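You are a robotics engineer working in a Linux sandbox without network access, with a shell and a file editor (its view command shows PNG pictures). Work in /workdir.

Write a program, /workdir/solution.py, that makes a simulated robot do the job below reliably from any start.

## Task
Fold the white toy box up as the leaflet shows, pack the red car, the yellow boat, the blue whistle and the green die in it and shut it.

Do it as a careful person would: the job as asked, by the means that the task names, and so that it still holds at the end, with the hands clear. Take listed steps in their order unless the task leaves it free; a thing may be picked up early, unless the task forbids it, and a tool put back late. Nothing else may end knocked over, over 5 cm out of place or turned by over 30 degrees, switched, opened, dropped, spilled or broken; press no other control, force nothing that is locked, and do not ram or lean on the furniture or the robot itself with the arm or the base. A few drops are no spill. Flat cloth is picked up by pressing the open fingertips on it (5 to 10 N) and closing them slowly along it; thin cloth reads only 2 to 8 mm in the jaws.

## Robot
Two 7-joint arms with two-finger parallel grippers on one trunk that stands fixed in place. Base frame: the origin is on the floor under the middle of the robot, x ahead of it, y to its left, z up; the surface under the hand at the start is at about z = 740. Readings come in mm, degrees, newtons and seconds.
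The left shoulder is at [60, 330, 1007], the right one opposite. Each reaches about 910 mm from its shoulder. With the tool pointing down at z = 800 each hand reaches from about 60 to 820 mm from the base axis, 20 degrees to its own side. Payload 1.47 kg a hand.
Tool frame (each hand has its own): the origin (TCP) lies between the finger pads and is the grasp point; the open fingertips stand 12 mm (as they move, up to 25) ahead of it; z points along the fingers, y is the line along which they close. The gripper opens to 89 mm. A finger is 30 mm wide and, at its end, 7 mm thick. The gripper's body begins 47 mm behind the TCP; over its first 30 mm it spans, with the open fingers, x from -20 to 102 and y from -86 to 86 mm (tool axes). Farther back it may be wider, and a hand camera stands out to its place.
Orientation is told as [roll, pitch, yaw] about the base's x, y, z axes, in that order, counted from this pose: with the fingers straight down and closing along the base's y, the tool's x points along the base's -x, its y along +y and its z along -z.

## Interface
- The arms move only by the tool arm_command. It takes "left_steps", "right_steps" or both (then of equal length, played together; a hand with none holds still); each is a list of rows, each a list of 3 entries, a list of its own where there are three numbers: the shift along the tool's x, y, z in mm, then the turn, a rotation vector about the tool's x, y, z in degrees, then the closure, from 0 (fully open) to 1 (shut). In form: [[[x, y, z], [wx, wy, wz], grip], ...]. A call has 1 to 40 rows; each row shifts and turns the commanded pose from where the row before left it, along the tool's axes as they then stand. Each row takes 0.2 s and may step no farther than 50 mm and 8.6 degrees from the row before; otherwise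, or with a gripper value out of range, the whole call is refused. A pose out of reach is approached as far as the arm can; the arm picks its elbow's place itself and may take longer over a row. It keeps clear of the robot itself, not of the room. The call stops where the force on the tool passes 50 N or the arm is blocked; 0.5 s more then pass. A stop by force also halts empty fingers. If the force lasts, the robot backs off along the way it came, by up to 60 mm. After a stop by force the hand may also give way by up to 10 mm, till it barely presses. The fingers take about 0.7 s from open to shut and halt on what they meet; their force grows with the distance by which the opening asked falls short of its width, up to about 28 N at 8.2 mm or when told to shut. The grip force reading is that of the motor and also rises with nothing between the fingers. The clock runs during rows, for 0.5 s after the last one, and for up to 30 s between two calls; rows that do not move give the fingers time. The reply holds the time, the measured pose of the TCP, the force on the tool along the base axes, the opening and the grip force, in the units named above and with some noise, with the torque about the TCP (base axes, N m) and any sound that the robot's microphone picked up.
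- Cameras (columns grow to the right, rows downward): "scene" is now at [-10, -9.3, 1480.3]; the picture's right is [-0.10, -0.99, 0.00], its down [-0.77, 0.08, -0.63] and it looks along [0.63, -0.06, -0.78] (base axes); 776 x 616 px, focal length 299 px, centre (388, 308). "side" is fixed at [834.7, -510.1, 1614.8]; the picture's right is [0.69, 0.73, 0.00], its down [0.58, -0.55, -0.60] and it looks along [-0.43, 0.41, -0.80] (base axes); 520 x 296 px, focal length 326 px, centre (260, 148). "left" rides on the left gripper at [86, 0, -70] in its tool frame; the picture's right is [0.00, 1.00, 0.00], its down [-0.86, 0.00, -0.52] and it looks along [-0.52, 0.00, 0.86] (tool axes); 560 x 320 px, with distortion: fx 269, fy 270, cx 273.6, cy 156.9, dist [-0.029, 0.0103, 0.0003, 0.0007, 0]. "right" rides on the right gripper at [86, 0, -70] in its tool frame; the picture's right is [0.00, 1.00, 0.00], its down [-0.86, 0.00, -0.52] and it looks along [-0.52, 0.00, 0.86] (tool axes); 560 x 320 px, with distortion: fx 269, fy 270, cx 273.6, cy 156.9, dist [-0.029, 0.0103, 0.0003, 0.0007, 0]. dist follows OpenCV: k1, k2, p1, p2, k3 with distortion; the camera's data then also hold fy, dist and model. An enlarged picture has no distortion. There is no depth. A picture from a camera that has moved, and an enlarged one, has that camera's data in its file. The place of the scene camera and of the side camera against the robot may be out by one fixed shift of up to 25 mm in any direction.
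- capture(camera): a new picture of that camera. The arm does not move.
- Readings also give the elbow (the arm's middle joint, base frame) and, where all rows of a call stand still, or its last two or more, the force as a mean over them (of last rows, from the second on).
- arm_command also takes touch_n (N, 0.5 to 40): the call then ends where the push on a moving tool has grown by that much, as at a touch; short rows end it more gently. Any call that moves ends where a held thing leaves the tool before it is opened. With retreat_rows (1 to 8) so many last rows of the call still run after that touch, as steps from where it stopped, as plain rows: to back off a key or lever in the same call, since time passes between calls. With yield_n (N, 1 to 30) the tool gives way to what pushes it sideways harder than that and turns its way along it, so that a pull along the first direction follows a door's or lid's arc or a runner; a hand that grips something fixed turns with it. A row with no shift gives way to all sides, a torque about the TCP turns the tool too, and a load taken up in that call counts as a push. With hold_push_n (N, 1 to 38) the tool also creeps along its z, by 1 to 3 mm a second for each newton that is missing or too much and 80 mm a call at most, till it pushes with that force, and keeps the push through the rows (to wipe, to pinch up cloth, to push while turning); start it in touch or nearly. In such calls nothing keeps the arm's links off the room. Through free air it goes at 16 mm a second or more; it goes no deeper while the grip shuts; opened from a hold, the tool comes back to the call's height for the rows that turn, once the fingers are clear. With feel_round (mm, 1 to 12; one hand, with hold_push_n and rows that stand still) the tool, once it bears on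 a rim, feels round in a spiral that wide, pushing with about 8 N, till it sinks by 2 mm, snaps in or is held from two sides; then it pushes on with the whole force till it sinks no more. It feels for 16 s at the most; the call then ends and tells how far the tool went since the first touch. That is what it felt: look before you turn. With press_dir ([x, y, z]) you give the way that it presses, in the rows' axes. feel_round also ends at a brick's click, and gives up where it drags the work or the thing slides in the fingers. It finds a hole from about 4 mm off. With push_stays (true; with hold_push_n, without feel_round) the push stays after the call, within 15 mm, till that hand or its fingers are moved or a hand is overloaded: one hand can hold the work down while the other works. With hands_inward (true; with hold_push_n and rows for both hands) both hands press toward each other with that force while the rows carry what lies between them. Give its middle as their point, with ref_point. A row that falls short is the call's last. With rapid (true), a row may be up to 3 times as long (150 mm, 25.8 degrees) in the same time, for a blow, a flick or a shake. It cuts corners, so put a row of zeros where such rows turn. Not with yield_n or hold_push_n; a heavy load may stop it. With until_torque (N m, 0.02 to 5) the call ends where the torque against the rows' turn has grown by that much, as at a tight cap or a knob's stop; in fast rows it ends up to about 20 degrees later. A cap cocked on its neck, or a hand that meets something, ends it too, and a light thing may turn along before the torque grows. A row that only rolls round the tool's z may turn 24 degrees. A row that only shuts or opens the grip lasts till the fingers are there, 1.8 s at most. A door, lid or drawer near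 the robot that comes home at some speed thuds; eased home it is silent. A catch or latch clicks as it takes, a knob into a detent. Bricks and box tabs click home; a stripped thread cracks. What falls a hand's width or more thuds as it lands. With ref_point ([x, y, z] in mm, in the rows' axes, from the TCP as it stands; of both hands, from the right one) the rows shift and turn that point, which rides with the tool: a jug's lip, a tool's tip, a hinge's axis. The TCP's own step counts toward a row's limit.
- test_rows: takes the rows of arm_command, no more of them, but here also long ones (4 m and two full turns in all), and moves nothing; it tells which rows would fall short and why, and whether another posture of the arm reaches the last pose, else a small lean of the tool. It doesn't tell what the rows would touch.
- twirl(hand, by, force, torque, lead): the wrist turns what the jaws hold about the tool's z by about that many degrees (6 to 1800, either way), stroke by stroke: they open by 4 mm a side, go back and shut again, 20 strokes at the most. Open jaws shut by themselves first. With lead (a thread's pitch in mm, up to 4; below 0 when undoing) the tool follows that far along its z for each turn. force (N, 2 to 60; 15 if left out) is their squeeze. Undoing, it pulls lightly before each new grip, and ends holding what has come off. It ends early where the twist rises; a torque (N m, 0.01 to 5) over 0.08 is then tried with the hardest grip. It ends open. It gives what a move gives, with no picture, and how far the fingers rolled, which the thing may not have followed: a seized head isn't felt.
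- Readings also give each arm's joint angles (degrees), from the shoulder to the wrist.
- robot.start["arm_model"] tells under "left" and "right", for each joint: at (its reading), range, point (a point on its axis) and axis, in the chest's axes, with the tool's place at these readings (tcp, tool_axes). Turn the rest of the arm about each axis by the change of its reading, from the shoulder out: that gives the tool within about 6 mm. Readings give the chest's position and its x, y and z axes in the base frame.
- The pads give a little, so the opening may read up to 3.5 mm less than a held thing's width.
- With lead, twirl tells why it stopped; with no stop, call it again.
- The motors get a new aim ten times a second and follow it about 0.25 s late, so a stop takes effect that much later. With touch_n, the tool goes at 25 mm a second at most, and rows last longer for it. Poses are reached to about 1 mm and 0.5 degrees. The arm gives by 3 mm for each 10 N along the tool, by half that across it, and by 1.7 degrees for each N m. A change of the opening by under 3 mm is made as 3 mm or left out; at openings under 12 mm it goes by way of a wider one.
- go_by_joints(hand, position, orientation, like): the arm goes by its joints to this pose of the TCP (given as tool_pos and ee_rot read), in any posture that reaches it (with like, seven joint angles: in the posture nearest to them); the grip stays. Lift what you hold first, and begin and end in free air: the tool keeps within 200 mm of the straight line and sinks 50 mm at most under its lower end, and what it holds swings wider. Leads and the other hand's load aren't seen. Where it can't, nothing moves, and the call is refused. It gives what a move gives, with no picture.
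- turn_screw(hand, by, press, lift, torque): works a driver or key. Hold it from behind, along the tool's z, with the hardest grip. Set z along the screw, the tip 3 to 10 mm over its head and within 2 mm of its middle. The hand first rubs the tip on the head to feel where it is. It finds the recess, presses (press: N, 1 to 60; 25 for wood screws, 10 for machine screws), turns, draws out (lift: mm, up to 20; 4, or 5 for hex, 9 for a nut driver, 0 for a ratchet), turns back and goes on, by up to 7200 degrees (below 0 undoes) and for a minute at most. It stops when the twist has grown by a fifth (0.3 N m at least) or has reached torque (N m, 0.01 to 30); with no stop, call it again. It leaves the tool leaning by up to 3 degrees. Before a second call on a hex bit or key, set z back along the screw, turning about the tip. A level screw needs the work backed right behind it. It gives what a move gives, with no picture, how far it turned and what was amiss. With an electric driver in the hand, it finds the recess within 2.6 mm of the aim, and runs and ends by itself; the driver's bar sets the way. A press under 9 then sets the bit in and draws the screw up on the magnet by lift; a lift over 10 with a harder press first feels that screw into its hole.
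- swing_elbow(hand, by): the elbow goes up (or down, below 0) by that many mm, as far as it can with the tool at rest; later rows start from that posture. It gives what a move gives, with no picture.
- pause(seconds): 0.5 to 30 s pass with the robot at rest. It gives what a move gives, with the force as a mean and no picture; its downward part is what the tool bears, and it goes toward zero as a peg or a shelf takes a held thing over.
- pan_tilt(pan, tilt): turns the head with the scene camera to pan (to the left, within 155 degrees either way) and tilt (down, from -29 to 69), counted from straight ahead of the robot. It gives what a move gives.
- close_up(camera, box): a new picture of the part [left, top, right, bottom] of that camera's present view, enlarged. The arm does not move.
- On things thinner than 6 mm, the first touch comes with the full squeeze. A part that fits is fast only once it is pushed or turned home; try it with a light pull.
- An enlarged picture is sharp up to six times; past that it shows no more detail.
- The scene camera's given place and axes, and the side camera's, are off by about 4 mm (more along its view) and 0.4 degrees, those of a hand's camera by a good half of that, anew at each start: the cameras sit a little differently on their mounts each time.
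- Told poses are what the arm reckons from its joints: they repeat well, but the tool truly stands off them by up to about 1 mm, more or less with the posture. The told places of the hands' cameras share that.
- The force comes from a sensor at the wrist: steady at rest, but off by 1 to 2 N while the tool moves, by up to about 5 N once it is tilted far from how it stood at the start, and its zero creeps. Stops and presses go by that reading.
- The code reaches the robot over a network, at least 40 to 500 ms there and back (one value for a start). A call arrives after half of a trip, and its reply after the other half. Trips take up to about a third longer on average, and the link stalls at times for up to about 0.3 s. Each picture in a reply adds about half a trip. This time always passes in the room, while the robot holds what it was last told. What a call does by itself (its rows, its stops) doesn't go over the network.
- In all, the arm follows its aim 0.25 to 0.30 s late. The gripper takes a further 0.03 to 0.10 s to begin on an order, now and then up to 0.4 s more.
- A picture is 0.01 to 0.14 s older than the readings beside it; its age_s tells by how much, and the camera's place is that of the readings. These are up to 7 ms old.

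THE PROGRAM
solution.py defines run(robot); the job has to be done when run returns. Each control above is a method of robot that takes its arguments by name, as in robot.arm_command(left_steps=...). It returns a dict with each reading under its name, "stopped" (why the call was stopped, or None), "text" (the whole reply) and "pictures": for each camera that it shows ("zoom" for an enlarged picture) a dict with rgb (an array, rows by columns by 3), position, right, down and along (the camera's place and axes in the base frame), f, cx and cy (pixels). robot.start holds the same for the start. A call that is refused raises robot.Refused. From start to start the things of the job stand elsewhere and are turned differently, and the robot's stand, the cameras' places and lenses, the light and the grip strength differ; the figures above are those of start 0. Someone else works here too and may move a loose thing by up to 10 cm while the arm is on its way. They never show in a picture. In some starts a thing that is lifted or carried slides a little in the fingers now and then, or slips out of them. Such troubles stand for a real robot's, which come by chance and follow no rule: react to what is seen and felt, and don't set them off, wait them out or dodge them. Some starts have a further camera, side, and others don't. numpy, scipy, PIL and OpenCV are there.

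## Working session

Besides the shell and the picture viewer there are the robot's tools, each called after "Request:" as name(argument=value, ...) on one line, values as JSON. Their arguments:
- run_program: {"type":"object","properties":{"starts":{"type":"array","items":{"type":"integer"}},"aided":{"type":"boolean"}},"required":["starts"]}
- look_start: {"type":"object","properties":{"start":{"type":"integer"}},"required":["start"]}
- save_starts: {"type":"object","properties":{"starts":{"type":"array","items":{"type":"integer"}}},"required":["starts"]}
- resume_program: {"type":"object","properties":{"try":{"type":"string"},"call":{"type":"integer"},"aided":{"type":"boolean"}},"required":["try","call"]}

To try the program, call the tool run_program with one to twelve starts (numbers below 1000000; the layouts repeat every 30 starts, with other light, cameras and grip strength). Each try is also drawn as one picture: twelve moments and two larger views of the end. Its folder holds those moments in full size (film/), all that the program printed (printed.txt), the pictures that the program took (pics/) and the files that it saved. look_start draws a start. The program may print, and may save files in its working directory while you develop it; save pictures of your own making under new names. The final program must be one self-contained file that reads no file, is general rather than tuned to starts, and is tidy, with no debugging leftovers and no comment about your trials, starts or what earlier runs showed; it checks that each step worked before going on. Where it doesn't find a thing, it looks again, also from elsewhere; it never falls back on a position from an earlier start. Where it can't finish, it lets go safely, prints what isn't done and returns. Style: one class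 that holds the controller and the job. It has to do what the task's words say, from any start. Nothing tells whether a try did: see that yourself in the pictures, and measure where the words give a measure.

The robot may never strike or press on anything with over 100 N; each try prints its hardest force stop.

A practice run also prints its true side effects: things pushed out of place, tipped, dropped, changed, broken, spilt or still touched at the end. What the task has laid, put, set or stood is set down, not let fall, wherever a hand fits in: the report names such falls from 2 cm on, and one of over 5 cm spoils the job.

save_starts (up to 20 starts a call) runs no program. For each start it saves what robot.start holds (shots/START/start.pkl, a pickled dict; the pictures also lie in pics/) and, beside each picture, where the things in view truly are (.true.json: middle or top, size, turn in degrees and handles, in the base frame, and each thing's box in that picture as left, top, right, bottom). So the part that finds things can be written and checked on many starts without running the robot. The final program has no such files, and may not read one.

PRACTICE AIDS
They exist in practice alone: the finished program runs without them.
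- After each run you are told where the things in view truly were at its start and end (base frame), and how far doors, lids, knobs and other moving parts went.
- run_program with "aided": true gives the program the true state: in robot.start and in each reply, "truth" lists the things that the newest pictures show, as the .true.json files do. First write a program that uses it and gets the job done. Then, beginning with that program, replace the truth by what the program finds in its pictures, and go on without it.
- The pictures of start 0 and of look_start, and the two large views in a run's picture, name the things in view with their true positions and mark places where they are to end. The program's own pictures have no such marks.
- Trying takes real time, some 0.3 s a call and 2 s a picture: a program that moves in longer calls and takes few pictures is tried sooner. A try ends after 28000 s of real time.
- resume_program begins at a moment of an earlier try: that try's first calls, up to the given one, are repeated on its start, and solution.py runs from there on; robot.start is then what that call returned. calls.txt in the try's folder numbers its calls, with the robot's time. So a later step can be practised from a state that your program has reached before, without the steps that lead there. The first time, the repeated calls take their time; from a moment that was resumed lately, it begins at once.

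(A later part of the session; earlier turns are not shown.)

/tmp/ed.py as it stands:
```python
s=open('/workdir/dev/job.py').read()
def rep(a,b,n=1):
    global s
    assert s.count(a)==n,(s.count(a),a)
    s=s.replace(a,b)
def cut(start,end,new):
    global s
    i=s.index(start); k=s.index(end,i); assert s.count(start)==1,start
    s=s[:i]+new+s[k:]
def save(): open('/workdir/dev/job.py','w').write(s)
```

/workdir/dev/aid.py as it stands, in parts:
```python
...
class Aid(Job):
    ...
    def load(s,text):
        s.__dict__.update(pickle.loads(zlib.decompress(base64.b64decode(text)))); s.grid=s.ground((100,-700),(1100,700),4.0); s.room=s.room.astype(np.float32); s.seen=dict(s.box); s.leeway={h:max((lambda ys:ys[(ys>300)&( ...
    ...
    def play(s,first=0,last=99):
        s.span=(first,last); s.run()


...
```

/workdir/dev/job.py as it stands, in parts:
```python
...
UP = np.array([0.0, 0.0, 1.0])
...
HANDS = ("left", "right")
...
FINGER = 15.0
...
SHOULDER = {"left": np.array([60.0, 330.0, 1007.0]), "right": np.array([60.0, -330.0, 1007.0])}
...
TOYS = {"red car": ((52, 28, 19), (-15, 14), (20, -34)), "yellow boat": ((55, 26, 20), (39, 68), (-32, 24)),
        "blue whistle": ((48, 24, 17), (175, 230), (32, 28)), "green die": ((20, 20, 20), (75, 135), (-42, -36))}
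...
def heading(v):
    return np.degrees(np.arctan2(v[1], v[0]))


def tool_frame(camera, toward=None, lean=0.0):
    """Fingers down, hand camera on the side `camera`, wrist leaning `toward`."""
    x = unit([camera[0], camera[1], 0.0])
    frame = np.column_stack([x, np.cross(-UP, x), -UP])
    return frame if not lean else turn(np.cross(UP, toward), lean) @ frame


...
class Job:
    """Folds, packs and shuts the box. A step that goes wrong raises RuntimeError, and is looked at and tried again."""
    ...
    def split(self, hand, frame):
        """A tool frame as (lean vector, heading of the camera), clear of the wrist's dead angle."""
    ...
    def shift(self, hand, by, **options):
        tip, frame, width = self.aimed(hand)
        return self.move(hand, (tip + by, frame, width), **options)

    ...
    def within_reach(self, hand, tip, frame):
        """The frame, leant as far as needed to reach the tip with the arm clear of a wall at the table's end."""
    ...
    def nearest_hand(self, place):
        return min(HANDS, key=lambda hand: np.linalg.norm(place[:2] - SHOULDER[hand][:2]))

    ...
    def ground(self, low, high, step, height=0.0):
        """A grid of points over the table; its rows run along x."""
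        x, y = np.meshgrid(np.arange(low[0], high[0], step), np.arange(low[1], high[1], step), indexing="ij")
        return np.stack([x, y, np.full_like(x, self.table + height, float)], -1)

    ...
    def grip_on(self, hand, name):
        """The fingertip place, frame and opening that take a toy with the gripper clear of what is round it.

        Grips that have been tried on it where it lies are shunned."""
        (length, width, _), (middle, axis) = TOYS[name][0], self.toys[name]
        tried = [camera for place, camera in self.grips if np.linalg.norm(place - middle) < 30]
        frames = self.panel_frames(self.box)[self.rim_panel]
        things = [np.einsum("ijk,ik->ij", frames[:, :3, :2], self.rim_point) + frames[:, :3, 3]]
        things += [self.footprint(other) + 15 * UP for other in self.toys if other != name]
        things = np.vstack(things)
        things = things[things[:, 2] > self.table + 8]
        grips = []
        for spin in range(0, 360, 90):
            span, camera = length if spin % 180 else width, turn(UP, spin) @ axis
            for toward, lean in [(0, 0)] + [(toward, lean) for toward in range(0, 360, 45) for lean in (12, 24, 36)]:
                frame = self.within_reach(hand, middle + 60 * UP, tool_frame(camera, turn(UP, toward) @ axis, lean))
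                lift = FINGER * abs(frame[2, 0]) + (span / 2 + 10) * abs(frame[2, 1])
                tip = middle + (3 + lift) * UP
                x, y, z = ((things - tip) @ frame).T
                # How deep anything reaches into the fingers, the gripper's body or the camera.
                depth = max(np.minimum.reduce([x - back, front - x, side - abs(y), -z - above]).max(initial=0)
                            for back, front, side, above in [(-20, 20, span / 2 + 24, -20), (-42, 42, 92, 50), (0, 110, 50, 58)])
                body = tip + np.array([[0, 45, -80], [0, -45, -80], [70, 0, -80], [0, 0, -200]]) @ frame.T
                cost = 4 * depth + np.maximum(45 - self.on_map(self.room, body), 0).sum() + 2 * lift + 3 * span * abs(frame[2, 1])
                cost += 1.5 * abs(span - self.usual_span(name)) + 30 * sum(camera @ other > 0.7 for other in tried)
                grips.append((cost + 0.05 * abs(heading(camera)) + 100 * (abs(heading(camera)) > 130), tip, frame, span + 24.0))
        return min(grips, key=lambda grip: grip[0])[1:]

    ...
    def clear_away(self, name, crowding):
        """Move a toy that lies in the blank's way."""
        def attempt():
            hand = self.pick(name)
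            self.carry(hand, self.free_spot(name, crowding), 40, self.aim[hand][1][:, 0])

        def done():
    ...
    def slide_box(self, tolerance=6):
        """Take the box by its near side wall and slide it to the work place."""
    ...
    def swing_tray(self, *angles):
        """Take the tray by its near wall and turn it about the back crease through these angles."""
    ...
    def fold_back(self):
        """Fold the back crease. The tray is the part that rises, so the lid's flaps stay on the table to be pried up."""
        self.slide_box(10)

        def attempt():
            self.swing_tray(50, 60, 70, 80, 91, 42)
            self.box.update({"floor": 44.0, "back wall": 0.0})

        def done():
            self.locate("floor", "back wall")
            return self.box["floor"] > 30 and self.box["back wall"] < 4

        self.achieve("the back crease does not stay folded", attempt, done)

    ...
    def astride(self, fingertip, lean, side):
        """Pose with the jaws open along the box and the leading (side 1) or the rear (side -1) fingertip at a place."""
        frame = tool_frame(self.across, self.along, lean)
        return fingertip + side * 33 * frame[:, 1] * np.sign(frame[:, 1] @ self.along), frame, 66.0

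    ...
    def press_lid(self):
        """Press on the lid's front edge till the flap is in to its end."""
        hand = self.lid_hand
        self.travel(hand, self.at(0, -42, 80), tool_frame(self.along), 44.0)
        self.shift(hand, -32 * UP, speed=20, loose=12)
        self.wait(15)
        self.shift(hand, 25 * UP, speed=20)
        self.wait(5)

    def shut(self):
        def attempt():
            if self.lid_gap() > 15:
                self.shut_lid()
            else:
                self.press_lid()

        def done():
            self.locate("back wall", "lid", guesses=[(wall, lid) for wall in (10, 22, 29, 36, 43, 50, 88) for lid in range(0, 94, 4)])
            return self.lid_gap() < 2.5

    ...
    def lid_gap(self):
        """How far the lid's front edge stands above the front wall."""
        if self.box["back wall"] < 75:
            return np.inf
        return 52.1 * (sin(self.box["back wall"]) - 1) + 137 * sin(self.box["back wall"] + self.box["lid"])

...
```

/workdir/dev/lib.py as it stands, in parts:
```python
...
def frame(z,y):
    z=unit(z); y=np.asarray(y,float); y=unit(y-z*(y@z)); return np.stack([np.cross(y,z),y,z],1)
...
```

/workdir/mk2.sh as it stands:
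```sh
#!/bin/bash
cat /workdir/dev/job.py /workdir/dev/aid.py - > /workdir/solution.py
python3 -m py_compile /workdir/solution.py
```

```bash
cd /workdir && python3 - <<'EOF'
exec(open('/tmp/ed.py').read())
rep('if self.lid_gap() > 15:','if self.lid_gap() > 35:')
rep('return self.lid_gap() < 2.5','return self.lid_gap() < 4.5')
rep('self.shift(hand, -32 * UP, speed=20, loose=12)','self.shift(hand, -29 * UP, speed=20, loose=12)')
rep('''        frame = tool_frame(self.across, self.along, lean)
        return fingertip''','''        frame = self.within_reach(self.lid_hand, fingertip + 33 * side * self.along, tool_frame(self.across, self.along, lean))
        return fingertip''')
rep('''        self.slide_box(10)

        def attempt():
            self.swing_tray(50''','''        def attempt():
            if self.box["floor"] < 5:
                self.slide_box(10)
            self.swing_tray(50''')
save()
EOF
cat > /tmp/g1.py <<'EOF'
import sys,pickle,zlib,base64,numpy as np,cv2,glob,time
exec(open('/workdir/dev/job.py').read())
class R: start=pickle.load(open('/workdir/shots/0/start.pkl','rb'))
for run in sorted(glob.glob('/workdir/runs/073_start*')):
    try: st=open(run+'/state11.txt').read()
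    except: st=open(run+'/state01.txt').read()
    j=Job(R); j.__dict__.update(pickle.loads(zlib.decompress(base64.b64decode(st)))); j.grid=j.ground((100,-700),(1100,700),4.0); j.room=j.room.astype(np.float32)
    for hand in HANDS:
        ys = j.grid[0, :, 1] * np.sign(SHOULDER[hand][1]); end = ys[(ys > 300) & (j.room[0] < 1)].min(initial=700); j.leeway[hand] = max(end - 480, 5.0)
    out=[]
    for n in TOYS:
        h=j.nearest_hand(j.toys[n][0]); j.grips=[]; o=''
        for k in range(2):
            t=time.time(); tip,f,w=j.grip_on(h,n); j.grips.append((j.toys[n][0],f[:,0]))
            o+=' w%.0f x%.0f y%.0f h%.0f'%(w-24,np.degrees(np.arcsin(f[2,0])),np.degrees(np.arcsin(f[2,1])),heading(f[:,0]))+('|' if not k else '')
        out.append('%s(%.0f,%.0f)%s'%(n.split()[1][:3],*j.toys[n][0][:2],o))
    print(run[-2:],list(j.leeway.values()),'\n   '+'\n   '.join(out))
print(time.time()-t)
EOF
python3 /tmp/g1.py
```

```text
14 [np.float64(116.0), np.float64(220.0)] 
   car(689,455) w52 x-24 y-0 h-53| w52 x-24 y-0 h-53
   boa(818,-258) w26 x22 y0 h-45| w26 x22 y0 h-45
   whi(497,-330) w24 x24 y0 h-11| w48 x0 y0 h79
   die(607,403) w20 x0 y0 h-49| w20 x12 y0 h41
16 [np.float64(16.0), np.float64(220.0)] 
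   car(687,304) w52 x0 y0 h-30| w52 x0 y0 h-30
   boa(515,-349) w26 x0 y0 h29| w26 x0 y0 h29
   whi(435,314) w24 x0 y0 h72| w24 x0 y0 h-108
   die(427,403) w20 x-14 y-1 h-60| w20 x14 y1 h120
18 [np.float64(16.0), np.float64(220.0)] 
   car(707,367) w52 x-8 y-1 h-11| w52 x-8 y-1 h-11
   boa(514,-343) w26 x0 y0 h-63| w26 x0 y-0 h117
   whi(617,-393) w24 x0 y0 h-20| w24 x0 y0 h-20
   die(521,341) w20 x0 y0 h-32| w20 x0 y0 h58
31 [np.float64(16.0), np.float64(220.0)] 
   car(513,415) w52 x12 y-7 h12| w28 x-16 y1 h-72
   boa(813,-341) w26 x17 y-0 h-46| w26 x17 y-0 h-46
   whi(648,-404) w24 x0 y0 h90| w24 x24 y0 h-90
   die(679,366) w20 x4 y-3 h15| w20 x-6 y-2 h-74
34 [np.float64(112.0), np.float64(220.0)] 
   car(400,339) w52 x0 y0 h8| w52 x0 y0 h8
   boa(627,-288) w26 x0 y0 h-22| w26 x0 y0 h-22
   whi(733,-252) w24 x0 y0 h-18| w24 x0 y0 h-18
   die(526,379) w20 x0 y0 h0| w20 x0 y0 h90
35 [np.float64(12.0), np.float64(220.0)] 
   car(627,332) w52 x0 y0 h-85| w52 x0 y-0 h95
   boa(687,-355) w26 x0 y0 h82| w26 x0 y0 h-98
   whi(812,-243) w24 x27 y-1 h-56| w24 x-27 y1 h124
   die(547,344) w20 x4 y1 h19| w20 x-2 y-1 h-70
39 [np.float64(16.0), np.float64(220.0)] 
   car(671,317) w52 x0 y0 h34| w52 x0 y0 h34
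   boa(719,-337) w26 x0 y0 h-56| w26 x0 y-0 h124
   whi(465,-361) w24 x0 y0 h-27| w24 x0 y0 h-27
   die(691,406) w20 x-9 y2 h-130| w20 x24 y0 h52
40 [np.float64(116.0), np.float64(220.0)] 
   car(653,471) w52 x35 y-8 h-7| w28 x-24 y0 h-92
   boa(557,-190) w26 x0 y0 h63| w26 x0 y0 h-117
   whi(698,-264) w24 x0 y0 h70| w24 x0 y0 h-110
   die(583,398) w20 x0 y0 h17| w20 x0 y0 h-73
42 [np.float64(64.0), np.float64(220.0)] 
   car(540,369) w52 x0 y0 h37| w52 x0 y0 h37
   boa(693,-383) w26 x-12 y0 h34| w26 x-12 y0 h34
   whi(653,-326) w24 x0 y0 h-4| w24 x0 y0 h-4
   die(625,334) w20 x0 y0 h-11| w20 x0 y0 h79
43 [np.float64(64.0), np.float64(220.0)] 
   car(417,371) w52 x0 y0 h-70| w52 x0 y-0 h110
   boa(680,-274) w26 x0 y0 h-42| w26 x0 y0 h-42
   whi(326,-370) w24 x12 y0 h-49| w48 x0 y0 h41
   die(537,270) w20 x0 y0 h51| w20 x0 y0 h-129
47 [np.float64(12.0), np.float64(220.0)] 
   car(589,366) w52 x7 y-0 h60| w52 x-7 y0 h-120
   boa(563,-328) w26 x0 y0 h-81| w26 x0 y-0 h99
   whi(486,-310) w24 x0 y0 h-28| w24 x0 y0 h-28
   die(680,376) w20 x12 y0 h41| w20 x-12 y0 h-49
49 [np.float64(112.0), np.float64(220.0)] 
   car(731,367) w52 x0 y0 h39| w52 x0 y0 h39
   boa(674,-264) w26 x0 y0 h32| w26 x0 y0 h32
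   whi(739,-313) w24 x0 y0 h46| w24 x0 y0 h46
   die(448,414) w20 x0 y0 h32| w20 x0 y0 h-58
0.052371978759765625
```

```bash
cd /workdir && python3 - <<'EOF'
exec(open('/tmp/ed.py').read())
rep('''                tip = middle + (3 + lift) * UP
''','''                tip = middle + (3 + lift) * UP + FINGER * frame[2, 0] * frame[:, 0] * [1, 1, 0]
''')
rep('+ 2 * lift + 3 * span * abs(frame[2, 1])','+ 2 * lift + 6 * span * abs(frame[2, 1])')
rep('30 * sum(camera @ other > 0.7','40 * sum(camera @ other > 0.7')
save()
EOF
python3 /tmp/g1.py | grep -E "car|die" | head -24; ./mk2.sh <<'EOF'
def body(j): j.play()
EOF
cp dev/job.py dev/job_078.py
```

```text
   car(689,455) w52 x-3 y0 h-53| w52 x24 y0 h127
   die(607,403) w20 x0 y0 h-49| w20 x0 y0 h41
   car(687,304) w52 x0 y0 h-30| w28 x0 y0 h60
   die(427,403) w20 x-14 y-1 h-60| w20 x14 y1 h120
   car(707,367) w52 x-8 y-1 h-11| w28 x12 y0 h81
   die(521,341) w20 x0 y0 h-32| w20 x0 y0 h58
   car(513,415) w28 x-16 y1 h-72| w52 x12 y-7 h12
   die(679,366) w20 x-12 y0 h-75| w20 x12 y-0 h105
   car(400,339) w52 x0 y0 h8| w28 x0 y0 h-82
   die(526,379) w20 x0 y0 h0| w20 x0 y0 h90
   car(627,332) w52 x0 y0 h-85| w52 x0 y-0 h95
   die(547,344) w20 x4 y1 h19| w20 x-2 y-1 h-70
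   car(671,317) w52 x0 y0 h34| w52 x0 y0 h34
   die(691,406) w20 x24 y0 h52| w20 x-9 y2 h-130
   car(653,471) w28 x-36 y0 h-92| w28 x36 y0 h88
   die(583,398) w20 x0 y0 h17| w20 x0 y0 h-73
   car(540,369) w52 x0 y0 h37| w28 x0 y0 h-53
   die(625,334) w20 x0 y0 h-11| w20 x0 y0 h79
   car(417,371) w52 x0 y0 h-70| w52 x0 y-0 h110
   die(537,270) w20 x0 y0 h51| w20 x0 y0 h-129
   car(589,366) w52 x7 y-0 h60| w52 x-7 y0 h-120
   die(680,376) w20 x12 y0 h41| w20 x-12 y0 h-49
   car(731,367) w52 x0 y0 h39| w28 x0 y0 h-51
   die(448,414) w20 x0 y0 h32| w20 x0 y0 h-58
```

Request:
run_program(starts=[44,46,39,31,70,77,60,62,63,67,68,71], aided=true)

```text
start 44: the program ran to its end; ended at 1034 s after 486 calls; force stops 0; side effects: none; picture: runs/078_start44/film.png
truly, at the start (base frame, mm): white toy box middle [615.0, 82.0, 741.0], turned 179.0 degrees; red car middle [703.0, 464.0, 749.0], turned -144.0 degrees; white toy box inside top [615.0, 81.0, 742.0], turned 179.0 degrees; yellow boat middle [824.0, -263.0, 750.0], turned -36.0 degrees; blue whistle middle [528.0, -275.0, 748.0], turned -16.0 degrees; green die middle [608.0, 404.0, 750.0], turned 45.0 degrees; white toy box right front ear middle [504.0, 183.0, 741.0], turned to -0.0 degrees (shut 90.0, open 0.0); white toy box inner wall middle [617.0, 236.0, 741.0], turned to -0.0 degrees (shut 90.0, open 0.0); white toy box wall top middle [617.0, 208.0, 741.0], turned to -0.0 degrees (shut 90.0, open 0.0); white toy box front wall middle [616.0, 180.0, 741.0], turned to -0.0 degrees (shut 90.0, open 0.0); white toy box right side middle [502.0, 84.0, 741.0], turned to -0.0 degrees (shut 90.0, open 0.0); white toy box right lid wing middle [509.0, -113.0, 741.0], turned to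 0.0 degrees (shut 90.0, open 0.0); white toy box right back ear middle [501.0, -14.0, 741.0], turned to 0.0 degrees (shut 90.0, open 0.0); white toy box lid flap middle [610.0, -201.0, 741.0], turned to 0.0 degrees (shut 90.0, open 0.0); white toy box lid middle [611.0, -111.0, 741.0], turned to 0.0 degrees (shut 90.0, open 0.0); white toy box left front ear middle [728.0, 179.0, 741.0], turned to -0.0 degrees (shut 90.0, open 0.0)
truly, at the end (base frame, mm): white toy box middle [566.0, 58.0, 741.0], turned 180.0 degrees; red car middle [587.0, 92.0, 751.0], turned -180.0 degrees; white toy box inside top [566.0, 57.0, 742.0], turned 180.0 degrees; yellow boat middle [535.0, 40.0, 752.0], turned -89.0 degrees; blue whistle middle [598.0, 30.0, 750.0], turned -108.0 degrees; green die middle [527.0, 96.0, 752.0], turned 89.0 degrees; white toy box right front ear middle [510.0, 128.0, 767.0], turned to 89.6 degrees (shut 90.0, open 0.0); white toy box wall top middle [567.0, 128.0, 793.0], turned to 88.9 degrees (shut 90.0, open 0.0); white toy box lid flap middle [567.0, 122.0, 774.0], turned to 88.5 degrees (shut 90.0, open 0.0); white toy box front wall middle [567.0, 130.0, 767.0], turned to 89.5 degrees (shut 90.0, open 0.0); white toy box inner wall middle [567.0, 125.0, 767.0], turned to 90.3 degrees (shut 90.0, open 0.0); white toy box right lid wing middle [484.0, 57.0, 774.0], turned to 90.2 degrees (shut 90.0, open 0.0); white toy box right side middle [480.0, 59.0, 767.0], turned to 90.1 degrees (shut 90.0, open 0.0); white axle pin middle [603.0, -490.0, 759.0], turned 0.0 degrees; yellow felt plug middle [522.0, -545.0, 753.0], turned -90.0 degrees; white toy box lid middle [566.0, 52.0, 794.0], turned to 91.2 degrees (shut 90.0, open 0.0)
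truly, parts that move: white toy box right front ear turns from 90 (shut) to 0 (open) degrees: -0 at the start, -24.4 to 151.3 on the way, 89.6 at the end; white toy box inner wall turns from 90 (shut) to 0 (open) degrees: -0 at the start, -0 to 131.8 on the way, 90.3 at the end; white toy box wall top turns from 90 (shut) to 0 (open) degrees: -0 at the start, -2.8 to 90.1 on the way, 88.9 at the end; white toy box front wall turns from 90 (shut) to 0 (open) degrees: -0 at the start, -0.1 to 90.8 on the way, 89.5 at the end; white toy box right side turns from 90 (shut) to 0 (open) degrees: -0 at the start, -0 to 147.7 on the way, 90.1 at the end; white toy box right lid wing turns from 90 (shut) to 0 (open) degrees: 0 at the start, -0.2 to 151.9 on the way, 90.2 at the end; white toy box right back ear turns from 90 (shut) to 0 (open) degrees: 0 at the start, -24.3 to 152.9 on the way, 89.5 at the end; white toy box lid flap turns from 90 (shut) to 0 (open) degrees: 0 at the start, 0 to 137.6 on the way, 88.5 at the end
The box is folded, packed and shut.
ANGLES Rs=90.1 Ls=89.3 fw=89.5 top=88.9 in=90.3 bw=87.6 lid=91.2 flap=88.5 Lw=90.4 Rw=90.2 Lfe=89.6 Rfe=89.6 Lbe=89.5 Rbe=89.5

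start 46: the program ran to its end; ended at 1051 s after 569 calls; force stops 0; side effects: none; picture: runs/078_start46/film.png
truly, at the start (base frame, mm): white toy box middle [612.0, 48.0, 741.0], turned 177.0 degrees; red car middle [690.0, 305.0, 749.0], turned 59.0 degrees; white toy box inside top [612.0, 47.0, 742.0], turned 177.0 degrees; yellow boat middle [521.0, -322.0, 750.0], turned 27.0 degrees; blue whistle middle [411.0, 7.0, 748.0], turned 69.0 degrees; green die middle [428.0, 402.0, 750.0], turned 22.0 degrees; white toy box right front ear middle [505.0, 152.0, 741.0], turned to -0.0 degrees (shut 90.0, open 0.0); white toy box right lid wing middle [500.0, -143.0, 741.0], turned to 0.0 degrees (shut 90.0, open 0.0); white toy box right back ear middle [496.0, -44.0, 741.0], turned to 0.0 degrees (shut 90.0, open 0.0); white toy box inner wall middle [619.0, 203.0, 741.0], turned to -0.0 degrees (shut 90.0, open 0.0); white toy box wall top middle [618.0, 175.0, 741.0], turned to -0.0 degrees (shut 90.0, open 0.0); white toy box lid middle [603.0, -144.0, 741.0], turned to 0.0 degrees (shut 90.0, open 0.0); white toy box front wall middle [617.0, 146.0, 741.0], turned to -0.0 degrees (shut 90.0, open 0.0); white toy box back wall middle [607.0, -50.0, 741.0], turned to -0.0 degrees (shut 90.0, open 0.0); white toy box right side middle [500.0, 54.0, 741.0], turned to -0.0 degrees (shut 90.0, open 0.0); white toy box lid flap middle [598.0, -234.0, 741.0], turned to 0.0 degrees (shut 90.0, open 0.0)
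truly, at the end (base frame, mm): white toy box middle [515.0, 58.0, 741.0], turned -180.0 degrees; red car middle [535.0, 92.0, 751.0], turned -179.0 degrees; white toy box inside top [515.0, 56.0, 742.0], turned -180.0 degrees; yellow boat middle [482.0, 35.0, 754.0], turned 86.0 degrees; blue whistle middle [551.0, 38.0, 750.0], turned 74.0 degrees; green die middle [473.0, 88.0, 752.0], turned 0.0 degrees; white toy box wall top middle [515.0, 128.0, 793.0], turned to 90.4 degrees (shut 90.0, open 0.0); white toy box right front ear middle [458.0, 127.0, 767.0], turned to 89.6 degrees (shut 90.0, open 0.0); white toy box lid flap middle [515.0, 121.0, 774.0], turned to 88.6 degrees (shut 90.0, open 0.0); white toy box front wall middle [515.0, 130.0, 767.0], turned to 89.5 degrees (shut 90.0, open 0.0); white toy box inner wall middle [515.0, 125.0, 767.0], turned to 88.8 degrees (shut 90.0, open 0.0); white toy box right lid wing middle [433.0, 55.0, 774.0], turned to 89.9 degrees (shut 90.0, open 0.0); white toy box left front ear middle [572.0, 128.0, 767.0], turned to 89.6 degrees (shut 90.0, open 0.0); white toy box right side middle [429.0, 57.0, 767.0], turned to 89.7 degrees (shut 90.0, open 0.0); white toy box lid middle [515.0, 52.0, 795.0], turned to 91.1 degrees (shut 90.0, open 0.0); white axle pin middle [503.0, -590.0, 759.0], turned 0.0 degrees
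truly, parts that move: white toy box right front ear turns from 90 (shut) to 0 (open) degrees: -0 at the start, -19.9 to 152.6 on the way, 89.6 at the end; white toy box right lid wing turns from 90 (shut) to 0 (open) degrees: 0 at the start, 0 to 152 on the way, 89.9 at the end; white toy box right back ear turns from 90 (shut) to 0 (open) degrees: 0 at the start, -19.8 to 152.5 on the way, 89.5 at the end; white toy box inner wall turns from 90 (shut) to 0 (open) degrees: -0 at the start, -0 to 132.4 on the way, 88.8 at the end; white toy box wall top turns from 90 (shut) to 0 (open) degrees: -0 at the start, -2.9 to 92.4 on the way, 90.4 at the end; white toy box lid turns from 90 (shut) to 0 (open) degrees: 0 at the start, -0.7 to 91.7 on the way, 91.1 at the end; white toy box front wall turns from 90 (shut) to 0 (open) degrees: -0 at the start, -0.1 to 91.2 on the way, 89.5 at the end; white toy box back wall turns from 90 (shut) to 0 (open) degrees: -0 at the start, -1.2 to 90.5 on the way, 87.6 at the end
The box is folded, packed and shut.
ANGLES Rs=89.7 Ls=89.3 fw=89.5 top=90.4 in=88.8 bw=87.6 lid=91.1 flap=88.6 Lw=92.2 Rw=89.9 Lfe=89.6 Rfe=89.6 Lbe=89.5 Rbe=89.5

start 39: the program ran to its end; ended at 1216 s after 647 calls; force stops 0; side effects: none; picture: runs/078_start39/film.png
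truly, at the start (base frame, mm): white toy box middle [499.0, 52.0, 741.0], turned 6.0 degrees; red car middle [674.0, 319.0, 749.0], turned 123.0 degrees; white toy box inside top [499.0, 54.0, 742.0], turned 6.0 degrees; yellow boat middle [725.0, -340.0, 750.0], turned 122.0 degrees; blue whistle middle [470.0, -367.0, 748.0], turned -24.0 degrees; green die middle [690.0, 408.0, 750.0], turned -21.0 degrees; white toy box right lid wing middle [581.0, 258.0, 741.0], turned to 0.0 degrees (shut 90.0, open 0.0); white toy box lid middle [479.0, 244.0, 741.0], turned to 0.0 degrees (shut 90.0, open 0.0); white toy box lid flap middle [470.0, 334.0, 741.0], turned to 0.0 degrees (shut 90.0, open 0.0); white toy box back wall middle [489.0, 150.0, 741.0], turned to -0.0 degrees (shut 90.0, open 0.0); white toy box right back ear middle [600.0, 161.0, 741.0], turned to 0.0 degrees (shut 90.0, open 0.0); white toy box left lid wing middle [377.0, 237.0, 741.0], turned to 0.0 degrees (shut 90.0, open 0.0); white toy box inner wall middle [514.0, -101.0, 741.0], turned to -0.0 degrees (shut 90.0, open 0.0); white toy box left front ear middle [397.0, -57.0, 741.0], turned to -0.0 degrees (shut 90.0, open 0.0); white toy box wall top middle [511.0, -73.0, 741.0], turned to -0.0 degrees (shut 90.0, open 0.0); white toy box front wall middle [509.0, -45.0, 741.0], turned to -0.0 degrees (shut 90.0, open 0.0)
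truly, at the end (base frame, mm): white toy box middle [384.0, -222.0, 741.0], turned -4.0 degrees; red car middle [445.0, -180.0, 751.0], turned 4.0 degrees; white toy box inside top [384.0, -221.0, 742.0], turned -4.0 degrees; yellow boat middle [356.0, -204.0, 752.0], turned 89.0 degrees; blue whistle middle [417.0, -216.0, 750.0], turned -87.0 degrees; green die middle [347.0, -266.0, 752.0], turned 0.0 degrees; white toy box wall top middle [379.0, -292.0, 793.0], turned to 87.2 degrees (shut 90.0, open 0.0); white toy box inner wall middle [379.0, -289.0, 768.0], turned to 92.0 degrees (shut 90.0, open 0.0); white toy box front wall middle [379.0, -294.0, 767.0], turned to 89.5 degrees (shut 90.0, open 0.0); white toy box right front ear middle [435.0, -296.0, 767.0], turned to 89.6 degrees (shut 90.0, open 0.0); white toy box left front ear middle [322.0, -287.0, 767.0], turned to 89.6 degrees (shut 90.0, open 0.0); white toy box right side middle [470.0, -228.0, 767.0], turned to 89.9 degrees (shut 90.0, open 0.0); white toy box left side middle [298.0, -215.0, 767.0], turned to 90.0 degrees (shut 90.0, open 0.0); white toy box right back ear middle [447.0, -156.0, 767.0], turned to 88.0 degrees (shut 90.0, open 0.0); white toy box left back ear middle [331.0, -147.0, 767.0], turned to 86.8 degrees (shut 90.0, open 0.0); white toy box back wall middle [391.0, -124.0, 743.0], turned to 5.2 degrees (shut 90.0, open 0.0)
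truly, parts that move: white toy box right lid wing turns from 90 (shut) to 0 (open) degrees: 0 at the start, 0 to 154 on the way, 91 at the end; white toy box lid turns from 90 (shut) to 0 (open) degrees: 0 at the start, -1.2 to 1 on the way, -1.1 at the end; white toy box lid flap turns from 90 (shut) to 0 (open) degrees: 0 at the start, 0 to 135.2 on the way, 79.6 at the end; white toy box back wall turns from 90 (shut) to 0 (open) degrees: -0 at the start, -1.3 to 90.3 on the way, 5.2 at the end; white toy box right back ear turns from 90 (shut) to 0 (open) degrees: 0 at the start, -20.1 to 148.5 on the way, 88 at the end; white toy box left lid wing turns from 90 (shut) to 0 (open) degrees: 0 at the start, 0 to 153.1 on the way, 90.6 at the end; white toy box inner wall turns from 90 (shut) to 0 (open) degrees: -0 at the start, -0.9 to 130.9 on the way, 92 at the end; white toy box left front ear turns from 90 (shut) to 0 (open) degrees: -0 at the start, -23.9 to 154.2 on the way, 89.6 at the end
Not done: see that all toys are still in the box; shut the lid
ANGLES Rs=89.9 Ls=90.0 fw=89.5 top=87.2 in=92.0 bw=5.2 lid=-1.1 flap=79.6 Lw=90.6 Rw=91.0 Lfe=89.6 Rfe=89.6 Lbe=86.8 Rbe=88.0

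start 31: the program ran to its end; ended at 984 s after 519 calls; force stops 0; side effects: none; picture: runs/078_start31/film.png
truly, at the start (base frame, mm): white toy box middle [557.0, 73.0, 741.0], turned 179.0 degrees; red car middle [514.0, 417.0, 749.0], turned -73.0 degrees; white toy box inside top [557.0, 72.0, 742.0], turned 179.0 degrees; yellow boat middle [820.0, -345.0, 750.0], turned -41.0 degrees; blue whistle middle [647.0, -408.0, 748.0], turned -94.0 degrees; green die middle [678.0, 366.0, 750.0], turned 95.0 degrees; white toy box right lid wing middle [450.0, -121.0, 741.0], turned to 0.0 degrees (shut 90.0, open 0.0); white toy box lid middle [552.0, -120.0, 741.0], turned to 0.0 degrees (shut 90.0, open 0.0); white toy box right back ear middle [443.0, -22.0, 741.0], turned to 0.0 degrees (shut 90.0, open 0.0); white toy box lid flap middle [550.0, -210.0, 741.0], turned to 0.0 degrees (shut 90.0, open 0.0); white toy box right front ear middle [448.0, 174.0, 741.0], turned to -0.0 degrees (shut 90.0, open 0.0); white toy box back wall middle [555.0, -25.0, 741.0], turned to -0.0 degrees (shut 90.0, open 0.0); white toy box right side middle [445.0, 75.0, 741.0], turned to -0.0 degrees (shut 90.0, open 0.0); white toy box wall top middle [560.0, 199.0, 741.0], turned to -0.0 degrees (shut 90.0, open 0.0); white toy box inner wall middle [561.0, 227.0, 741.0], turned to -0.0 degrees (shut 90.0, open 0.0); white toy box front wall middle [559.0, 171.0, 741.0], turned to -0.0 degrees (shut 90.0, open 0.0)
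truly, at the end (base frame, mm): white toy box middle [509.0, 58.0, 741.0], turned 180.0 degrees; red car middle [531.0, 92.0, 751.0], turned 0.0 degrees; white toy box inside top [509.0, 56.0, 742.0], turned 180.0 degrees; yellow boat middle [481.0, 40.0, 752.0], turned -92.0 degrees; blue whistle middle [536.0, 29.0, 750.0], turned -117.0 degrees; green die middle [468.0, 94.0, 752.0], turned 90.0 degrees; white toy box wall top middle [509.0, 128.0, 793.0], turned to 88.8 degrees (shut 90.0, open 0.0); white toy box right front ear middle [453.0, 128.0, 767.0], turned to 89.6 degrees (shut 90.0, open 0.0); white toy box front wall middle [509.0, 130.0, 767.0], turned to 89.5 degrees (shut 90.0, open 0.0); white toy box inner wall middle [509.0, 125.0, 767.0], turned to 90.4 degrees (shut 90.0, open 0.0); white toy box lid flap middle [509.0, 121.0, 767.0], turned to 86.2 degrees (shut 90.0, open 0.0); white toy box left front ear middle [566.0, 127.0, 767.0], turned to 89.6 degrees (shut 90.0, open 0.0); white toy box right lid wing middle [426.0, 56.0, 771.0], turned to 90.3 degrees (shut 90.0, open 0.0); white toy box right side middle [423.0, 58.0, 767.0], turned to 90.4 degrees (shut 90.0, open 0.0); white toy box lid middle [509.0, 52.0, 791.0], turned to 93.7 degrees (shut 90.0, open 0.0); white toy box right back ear middle [450.0, -12.0, 767.0], turned to 89.5 degrees (shut 90.0, open 0.0)
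truly, parts that move: white toy box right lid wing turns from 90 (shut) to 0 (open) degrees: 0 at the start, -1.1 to 153 on the way, 90.3 at the end; white toy box lid turns from 90 (shut) to 0 (open) degrees: 0 at the start, -0.6 to 93.7 on the way, 93.7 at the end; white toy box right back ear turns from 90 (shut) to 0 (open) degrees: 0 at the start, -26.4 to 153.5 on the way, 89.5 at the end; white toy box lid flap turns from 90 (shut) to 0 (open) degrees: 0 at the start, 0 to 137.4 on the way, 86.2 at the end; white toy box right front ear turns from 90 (shut) to 0 (open) degrees: -0 at the start, -26.4 to 152.6 on the way, 89.6 at the end; white toy box back wall turns from 90 (shut) to 0 (open) degrees: -0 at the start, -1 to 90.5 on the way, 87.6 at the end; white toy box right side turns from 90 (shut) to 0 (open) degrees: -0 at the start, -0.2 to 148.5 on the way, 90.4 at the end; white toy box wall top turns from 90 (shut) to 0 (open) degrees: -0 at the start, -0.1 to 89.9 on the way, 88.8 at the end
The box is folded, packed and shut.
ANGLES Rs=90.4 Ls=89.3 fw=89.5 top=88.8 in=90.4 bw=87.6 lid=93.7 flap=86.2 Lw=91.5 Rw=90.3 Lfe=89.6 Rfe=89.6 Lbe=89.6 Rbe=89.5

start 70: the program ran to its end; ended at 950 s after 511 calls; force stops 0; side effects: none; picture: runs/078_start70/film.png
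truly, at the start (base frame, mm): white toy box middle [590.0, 180.0, 741.0], turned 151.0 degrees; red car middle [652.0, 471.0, 749.0], turned -91.0 degrees; white toy box inside top [589.0, 179.0, 742.0], turned 151.0 degrees; yellow boat middle [560.0, -195.0, 750.0], turned -119.0 degrees; blue whistle middle [704.0, -268.0, 748.0], turned 70.0 degrees; green die middle [582.0, 395.0, 750.0], turned 11.0 degrees; white toy box right side middle [492.0, 235.0, 741.0], turned to -0.0 degrees (shut 90.0, open 0.0); white toy box right front ear middle [541.0, 321.0, 741.0], turned to -0.0 degrees (shut 90.0, open 0.0); white toy box right back ear middle [445.0, 150.0, 741.0], turned to 0.0 degrees (shut 90.0, open 0.0); white toy box lid flap middle [451.0, -67.0, 741.0], turned to 0.0 degrees (shut 90.0, open 0.0); white toy box right lid wing middle [404.0, 59.0, 741.0], turned to 0.0 degrees (shut 90.0, open 0.0); white toy box lid middle [495.0, 12.0, 741.0], turned to 0.0 degrees (shut 90.0, open 0.0); white toy box front wall middle [638.0, 266.0, 741.0], turned to -0.0 degrees (shut 90.0, open 0.0); white toy box wall top middle [652.0, 290.0, 741.0], turned to -0.0 degrees (shut 90.0, open 0.0); white toy box inner wall middle [665.0, 315.0, 741.0], turned to -0.0 degrees (shut 90.0, open 0.0); white toy box back wall middle [542.0, 94.0, 741.0], turned to -0.0 degrees (shut 90.0, open 0.0)
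truly, at the end (base frame, mm): white toy box middle [513.0, 66.0, 741.0], turned -179.0 degrees; red car middle [534.0, 101.0, 751.0], turned 1.0 degrees; white toy box inside top [513.0, 65.0, 742.0], turned -179.0 degrees; yellow boat middle [484.0, 37.0, 752.0], turned -93.0 degrees; blue whistle middle [550.0, 43.0, 750.0], turned 71.0 degrees; green die middle [469.0, 101.0, 752.0], turned 0.0 degrees; white toy box wall top middle [512.0, 136.0, 793.0], turned to 88.6 degrees (shut 90.0, open 0.0); white toy box right front ear middle [455.0, 135.0, 767.0], turned to 89.6 degrees (shut 90.0, open 0.0); white toy box front wall middle [512.0, 138.0, 767.0], turned to 89.5 degrees (shut 90.0, open 0.0); white toy box lid flap middle [512.0, 130.0, 771.0], turned to 87.7 degrees (shut 90.0, open 0.0); white toy box inner wall middle [512.0, 133.0, 768.0], turned to 90.6 degrees (shut 90.0, open 0.0); white axle pin middle [553.0, -490.0, 759.0], turned 0.0 degrees; white toy box left front ear middle [568.0, 137.0, 767.0], turned to 89.6 degrees (shut 90.0, open 0.0); white toy box right lid wing middle [431.0, 62.0, 773.0], turned to 90.9 degrees (shut 90.0, open 0.0); white toy box right side middle [427.0, 64.0, 767.0], turned to 89.9 degrees (shut 90.0, open 0.0); white toy box lid middle [513.0, 61.0, 793.0], turned to 92.1 degrees (shut 90.0, open 0.0)
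truly, parts that move: white toy box right side turns from 90 (shut) to 0 (open) degrees: -0 at the start, -0 to 147.9 on the way, 89.9 at the end; white toy box right front ear turns from 90 (shut) to 0 (open) degrees: -0 at the start, -24.9 to 152.6 on the way, 89.6 at the end; white toy box right back ear turns from 90 (shut) to 0 (open) degrees: 0 at the start, -24.8 to 154.8 on the way, 89.9 at the end; white toy box lid flap turns from 90 (shut) to 0 (open) degrees: 0 at the start, 0 to 140.5 on the way, 87.7 at the end; white toy box right lid wing turns from 90 (shut) to 0 (open) degrees: 0 at the start, -0.2 to 153.8 on the way, 90.9 at the end; white toy box lid turns from 90 (shut) to 0 (open) degrees: 0 at the start, -1.2 to 92.7 on the way, 92.1 at the end; white toy box front wall turns from 90 (shut) to 0 (open) degrees: -0 at the start, -0.1 to 90.8 on the way, 89.5 at the end; white toy box wall top turns from 90 (shut) to 0 (open) degrees: -0 at the start, -2.9 to 89.9 on the way, 88.6 at the end
The box is folded, packed and shut.
ANGLES Rs=89.9 Ls=90.0 fw=89.5 top=88.6 in=90.6 bw=87.7 lid=92.1 flap=87.7 Lw=90.9 Rw=90.9 Lfe=89.6 Rfe=89.6 Lbe=89.9 Rbe=89.9

start 77: the program ran to its end; ended at 1010 s after 539 calls; force stops 0; side effects: none; picture: runs/078_start77/film.png
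truly, at the start (base frame, mm): white toy box middle [554.0, -29.0, 741.0], turned 10.0 degrees; red car middle [594.0, 323.0, 749.0], turned 152.0 degrees; white toy box inside top [554.0, -28.0, 742.0], turned 10.0 degrees; yellow boat middle [559.0, -297.0, 750.0], turned -81.0 degrees; blue whistle middle [484.0, -306.0, 748.0], turned 146.0 degrees; green die middle [680.0, 380.0, 750.0], turned -37.0 degrees; white toy box left front ear middle [462.0, -146.0, 741.0], turned to -0.0 degrees (shut 90.0, open 0.0); white toy box left lid wing middle [419.0, 146.0, 741.0], turned to 0.0 degrees (shut 90.0, open 0.0); white toy box left side middle [444.0, -49.0, 741.0], turned to 0.0 degrees (shut 90.0, open 0.0); white toy box lid middle [520.0, 161.0, 741.0], turned to 0.0 degrees (shut 90.0, open 0.0); white toy box left back ear middle [427.0, 47.0, 741.0], turned to 0.0 degrees (shut 90.0, open 0.0); white toy box front wall middle [572.0, -125.0, 741.0], turned to -0.0 degrees (shut 90.0, open 0.0); white toy box back wall middle [537.0, 68.0, 741.0], turned to -0.0 degrees (shut 90.0, open 0.0); white toy box lid flap middle [504.0, 250.0, 741.0], turned to 0.0 degrees (shut 90.0, open 0.0); white toy box wall top middle [577.0, -153.0, 741.0], turned to -0.0 degrees (shut 90.0, open 0.0); white toy box inner wall middle [582.0, -181.0, 741.0], turned to -0.0 degrees (shut 90.0, open 0.0)
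truly, at the end (base frame, mm): white toy box middle [509.0, -62.0, 741.0], turned 0.0 degrees; red car middle [529.0, -102.0, 751.0], turned 180.0 degrees; white toy box inside top [509.0, -61.0, 742.0], turned 0.0 degrees; yellow boat middle [476.0, -44.0, 752.0], turned -89.0 degrees; blue whistle middle [541.0, -26.0, 750.0], turned 81.0 degrees; green die middle [463.0, -103.0, 752.0], turned -1.0 degrees; white toy box wall top middle [509.0, -132.0, 793.0], turned to 89.3 degrees (shut 90.0, open 0.0); white toy box left front ear middle [453.0, -132.0, 766.0], turned to 89.6 degrees (shut 90.0, open 0.0); white toy box front wall middle [509.0, -135.0, 767.0], turned to 89.5 degrees (shut 90.0, open 0.0); white toy box inner wall middle [509.0, -129.0, 767.0], turned to 89.9 degrees (shut 90.0, open 0.0); white toy box lid flap middle [509.0, -126.0, 766.0], turned to 85.8 degrees (shut 90.0, open 0.0); white toy box right front ear middle [566.0, -132.0, 767.0], turned to 89.6 degrees (shut 90.0, open 0.0); white toy box left lid wing middle [427.0, -60.0, 771.0], turned to 91.0 degrees (shut 90.0, open 0.0); white toy box left side middle [423.0, -63.0, 767.0], turned to 90.9 degrees (shut 90.0, open 0.0); white toy box lid middle [509.0, -57.0, 791.0], turned to 94.1 degrees (shut 90.0, open 0.0); white toy box left back ear middle [451.0, 7.0, 766.0], turned to 89.5 degrees (shut 90.0, open 0.0)
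truly, parts that move: white toy box left front ear turns from 90 (shut) to 0 (open) degrees: -0 at the start, -26.1 to 152 on the way, 89.6 at the end; white toy box left lid wing turns from 90 (shut) to 0 (open) degrees: 0 at the start, -0.6 to 153.7 on the way, 91 at the end; white toy box left side turns from 90 (shut) to 0 (open) degrees: 0 at the start, -0.2 to 148.3 on the way, 90.9 at the end; white toy box lid turns from 90 (shut) to 0 (open) degrees: 0 at the start, -0.6 to 94.1 on the way, 94.1 at the end; white toy box left back ear turns from 90 (shut) to 0 (open) degrees: 0 at the start, -26 to 152.6 on the way, 89.5 at the end; white toy box front wall turns from 90 (shut) to 0 (open) degrees: -0 at the start, -0.1 to 90.8 on the way, 89.5 at the end; white toy box back wall turns from 90 (shut) to 0 (open) degrees: -0 at the start, -1.1 to 90.5 on the way, 87.7 at the end; white toy box lid flap turns from 90 (shut) to 0 (open) degrees: 0 at the start, 0 to 136.8 on the way, 85.8 at the end
The box is folded, packed and shut.
ANGLES Rs=89.5 Ls=90.9 fw=89.5 top=89.3 in=89.9 bw=87.7 lid=94.1 flap=85.8 Lw=91.0 Rw=90.9 Lfe=89.6 Rfe=89.6 Lbe=89.5 Rbe=89.5

start 60: the program ran to its end; ended at 854 s after 512 calls; force stops 0; side effects: none; picture: runs/078_start60/film.png
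truly, at the start (base frame, mm): white toy box middle [565.0, -50.0, 741.0], turned 146.0 degrees; red car middle [571.0, 210.0, 749.0], turned -88.0 degrees; white toy box inside top [564.0, -51.0, 742.0], turned 146.0 degrees; yellow boat middle [433.0, -435.0, 750.0], turned 126.0 degrees; blue whistle middle [682.0, -296.0, 748.0], turned -176.0 degrees; green die middle [551.0, 407.0, 750.0], turned 160.0 degrees; white toy box lid middle [456.0, -209.0, 741.0], turned to 0.0 degrees (shut 90.0, open 0.0); white toy box lid flap middle [405.0, -284.0, 741.0], turned to 0.0 degrees (shut 90.0, open 0.0); white toy box left lid wing middle [539.0, -270.0, 741.0], turned to 0.0 degrees (shut 90.0, open 0.0); white toy box back wall middle [510.0, -131.0, 741.0], turned to -0.0 degrees (shut 90.0, open 0.0); white toy box right lid wing middle [370.0, -154.0, 741.0], turned to 0.0 degrees (shut 90.0, open 0.0); white toy box left back ear middle [602.0, -194.0, 741.0], turned to 0.0 degrees (shut 90.0, open 0.0); white toy box right back ear middle [418.0, -68.0, 741.0], turned to 0.0 degrees (shut 90.0, open 0.0); white toy box left side middle [658.0, -113.0, 741.0], turned to -0.0 degrees (shut 90.0, open 0.0); white toy box right front ear middle [529.0, 95.0, 741.0], turned to -0.0 degrees (shut 90.0, open 0.0); white toy box right side middle [472.0, 13.0, 741.0], turned to -0.0 degrees (shut 90.0, open 0.0)
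truly, at the end (base frame, mm): white toy box middle [514.0, 56.0, 741.0], turned 180.0 degrees; red car middle [535.0, 90.0, 751.0], turned 0.0 degrees; white toy box inside top [514.0, 55.0, 742.0], turned 180.0 degrees; yellow boat middle [484.0, 30.0, 752.0], turned 86.0 degrees; blue whistle middle [548.0, 54.0, 750.0], turned 90.0 degrees; green die middle [473.0, 85.0, 752.0], turned 180.0 degrees; white toy box wall top middle [515.0, 126.0, 793.0], turned to 89.2 degrees (shut 90.0, open 0.0); white toy box right front ear middle [458.0, 126.0, 766.0], turned to 89.6 degrees (shut 90.0, open 0.0); white toy box front wall middle [515.0, 128.0, 767.0], turned to 89.5 degrees (shut 90.0, open 0.0); white toy box lid flap middle [515.0, 120.0, 772.0], turned to 88.0 degrees (shut 90.0, open 0.0); white toy box inner wall middle [515.0, 123.0, 767.0], turned to 90.0 degrees (shut 90.0, open 0.0); white toy box right lid wing middle [432.0, 55.0, 774.0], turned to 90.4 degrees (shut 90.0, open 0.0); white toy box left front ear middle [572.0, 126.0, 767.0], turned to 89.6 degrees (shut 90.0, open 0.0); white toy box right side middle [429.0, 56.0, 767.0], turned to 90.7 degrees (shut 90.0, open 0.0); white toy box lid middle [514.0, 50.0, 794.0], turned to 91.8 degrees (shut 90.0, open 0.0); white axle pin middle [503.0, -590.0, 759.0], turned 0.0 degrees
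truly, parts that move: white toy box lid turns from 90 (shut) to 0 (open) degrees: 0 at the start, -0.7 to 92.2 on the way, 91.8 at the end; white toy box lid flap turns from 90 (shut) to 0 (open) degrees: 0 at the start, 0 to 136.5 on the way, 88 at the end; white toy box left lid wing turns from 90 (shut) to 0 (open) degrees: 0 at the start, 0 to 153.2 on the way, 90.8 at the end; white toy box back wall turns from 90 (shut) to 0 (open) degrees: -0 at the start, -2 to 90.5 on the way, 87.7 at the end; white toy box right lid wing turns from 90 (shut) to 0 (open) degrees: 0 at the start, 0 to 153.1 on the way, 90.4 at the end; white toy box left back ear turns from 90 (shut) to 0 (open) degrees: 0 at the start, -14.8 to 151.8 on the way, 89.5 at the end; white toy box right back ear turns from 90 (shut) to 0 (open) degrees: 0 at the start, -23.6 to 152.3 on the way, 89.6 at the end; white toy box left side turns from 90 (shut) to 0 (open) degrees: -0 at the start, -0 to 145 on the way, 89.4 at the end
The box is folded, packed and shut.
ANGLES Rs=90.7 Ls=89.4 fw=89.5 top=89.2 in=90.0 bw=87.7 lid=91.8 flap=88.0 Lw=90.8 Rw=90.4 Lfe=89.6 Rfe=89.6 Lbe=89.5 Rbe=89.6

start 62: the program ran to its end; ended at 997 s after 501 calls; force stops 0; side effects: none; picture: runs/078_start62/film.png
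truly, at the start (base frame, mm): white toy box middle [606.0, -5.0, 741.0], turned 148.0 degrees; red car middle [650.0, 374.0, 749.0], turned -139.0 degrees; white toy box inside top [606.0, -6.0, 742.0], turned 148.0 degrees; yellow boat middle [559.0, -332.0, 750.0], turned -19.0 degrees; blue whistle middle [683.0, -329.0, 748.0], turned 87.0 degrees; green die middle [503.0, 163.0, 750.0], turned 130.0 degrees; white toy box right side middle [511.0, 54.0, 741.0], turned to -0.0 degrees (shut 90.0, open 0.0); white toy box right front ear middle [563.0, 138.0, 741.0], turned to -0.0 degrees (shut 90.0, open 0.0); white toy box lid flap middle [457.0, -246.0, 741.0], turned to 0.0 degrees (shut 90.0, open 0.0); white toy box right lid wing middle [416.0, -118.0, 741.0], turned to 0.0 degrees (shut 90.0, open 0.0); white toy box lid middle [505.0, -169.0, 741.0], turned to 0.0 degrees (shut 90.0, open 0.0); white toy box right back ear middle [460.0, -29.0, 741.0], turned to 0.0 degrees (shut 90.0, open 0.0); white toy box left lid wing middle [590.0, -226.0, 741.0], turned to 0.0 degrees (shut 90.0, open 0.0); white toy box front wall middle [658.0, 79.0, 741.0], turned to -0.0 degrees (shut 90.0, open 0.0); white toy box back wall middle [555.0, -88.0, 741.0], turned to -0.0 degrees (shut 90.0, open 0.0); white toy box wall top middle [673.0, 103.0, 741.0], turned to -0.0 degrees (shut 90.0, open 0.0)
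truly, at the end (base frame, mm): white toy box middle [512.0, 57.0, 741.0], turned -179.0 degrees; white toy box inside top [512.0, 56.0, 742.0], turned -179.0 degrees; yellow boat middle [482.0, 34.0, 752.0], turned -94.0 degrees; blue whistle middle [544.0, 37.0, 750.0], turned 82.0 degrees; green die middle [469.0, 97.0, 752.0], turned -180.0 degrees; white toy box wall top middle [511.0, 127.0, 793.0], turned to 89.2 degrees (shut 90.0, open 0.0); white toy box right front ear middle [454.0, 126.0, 767.0], turned to 89.6 degrees (shut 90.0, open 0.0); white toy box front wall middle [511.0, 129.0, 767.0], turned to 89.5 degrees (shut 90.0, open 0.0); white toy box lid flap middle [511.0, 121.0, 773.0], turned to 88.2 degrees (shut 90.0, open 0.0); white toy box inner wall middle [511.0, 124.0, 767.0], turned to 90.0 degrees (shut 90.0, open 0.0); white toy box left front ear middle [568.0, 127.0, 767.0], turned to 89.6 degrees (shut 90.0, open 0.0); white toy box right lid wing middle [430.0, 54.0, 774.0], turned to 90.3 degrees (shut 90.0, open 0.0); white toy box right side middle [426.0, 56.0, 767.0], turned to 89.8 degrees (shut 90.0, open 0.0); white toy box lid middle [512.0, 51.0, 794.0], turned to 91.6 degrees (shut 90.0, open 0.0); white toy box right back ear middle [455.0, -14.0, 767.0], turned to 89.6 degrees (shut 90.0, open 0.0); white toy box back wall middle [513.0, -16.0, 767.0], turned to 87.7 degrees (shut 90.0, open 0.0)
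truly, parts that move: white toy box right side turns from 90 (shut) to 0 (open) degrees: -0 at the start, -0 to 147.7 on the way, 89.8 at the end; white toy box right front ear turns from 90 (shut) to 0 (open) degrees: -0 at the start, -24.2 to 152.3 on the way, 89.6 at the end; white toy box lid flap turns from 90 (shut) to 0 (open) degrees: 0 at the start, 0 to 137.7 on the way, 88.2 at the end; white toy box right lid wing turns from 90 (shut) to 0 (open) degrees: 0 at the start, -0.2 to 152.8 on the way, 90.3 at the end; white toy box lid turns from 90 (shut) to 0 (open) degrees: 0 at the start, -0.7 to 91.9 on the way, 91.6 at the end; white toy box right back ear turns from 90 (shut) to 0 (open) degrees: 0 at the start, -24.2 to 154.3 on the way, 89.6 at the end; white toy box left lid wing turns from 90 (shut) to 0 (open) degrees: 0 at the start, 0 to 154 on the way, 91.4 at the end; white toy box front wall turns from 90 (shut) to 0 (open) degrees: -0 at the start, -0.1 to 90.7 on the way, 89.5 at the end
The box is folded, packed and shut.
ANGLES Rs=89.8 Ls=89.4 fw=89.5 top=89.2 in=90.0 bw=87.7 lid=91.6 flap=88.2 Lw=91.4 Rw=90.3 Lfe=89.6 Rfe=89.6 Lbe=89.5 Rbe=89.6

start 63: the program ran to its end; ended at 925 s after 542 calls; force stops 0; side effects: none; picture: runs/078_start63/film.png
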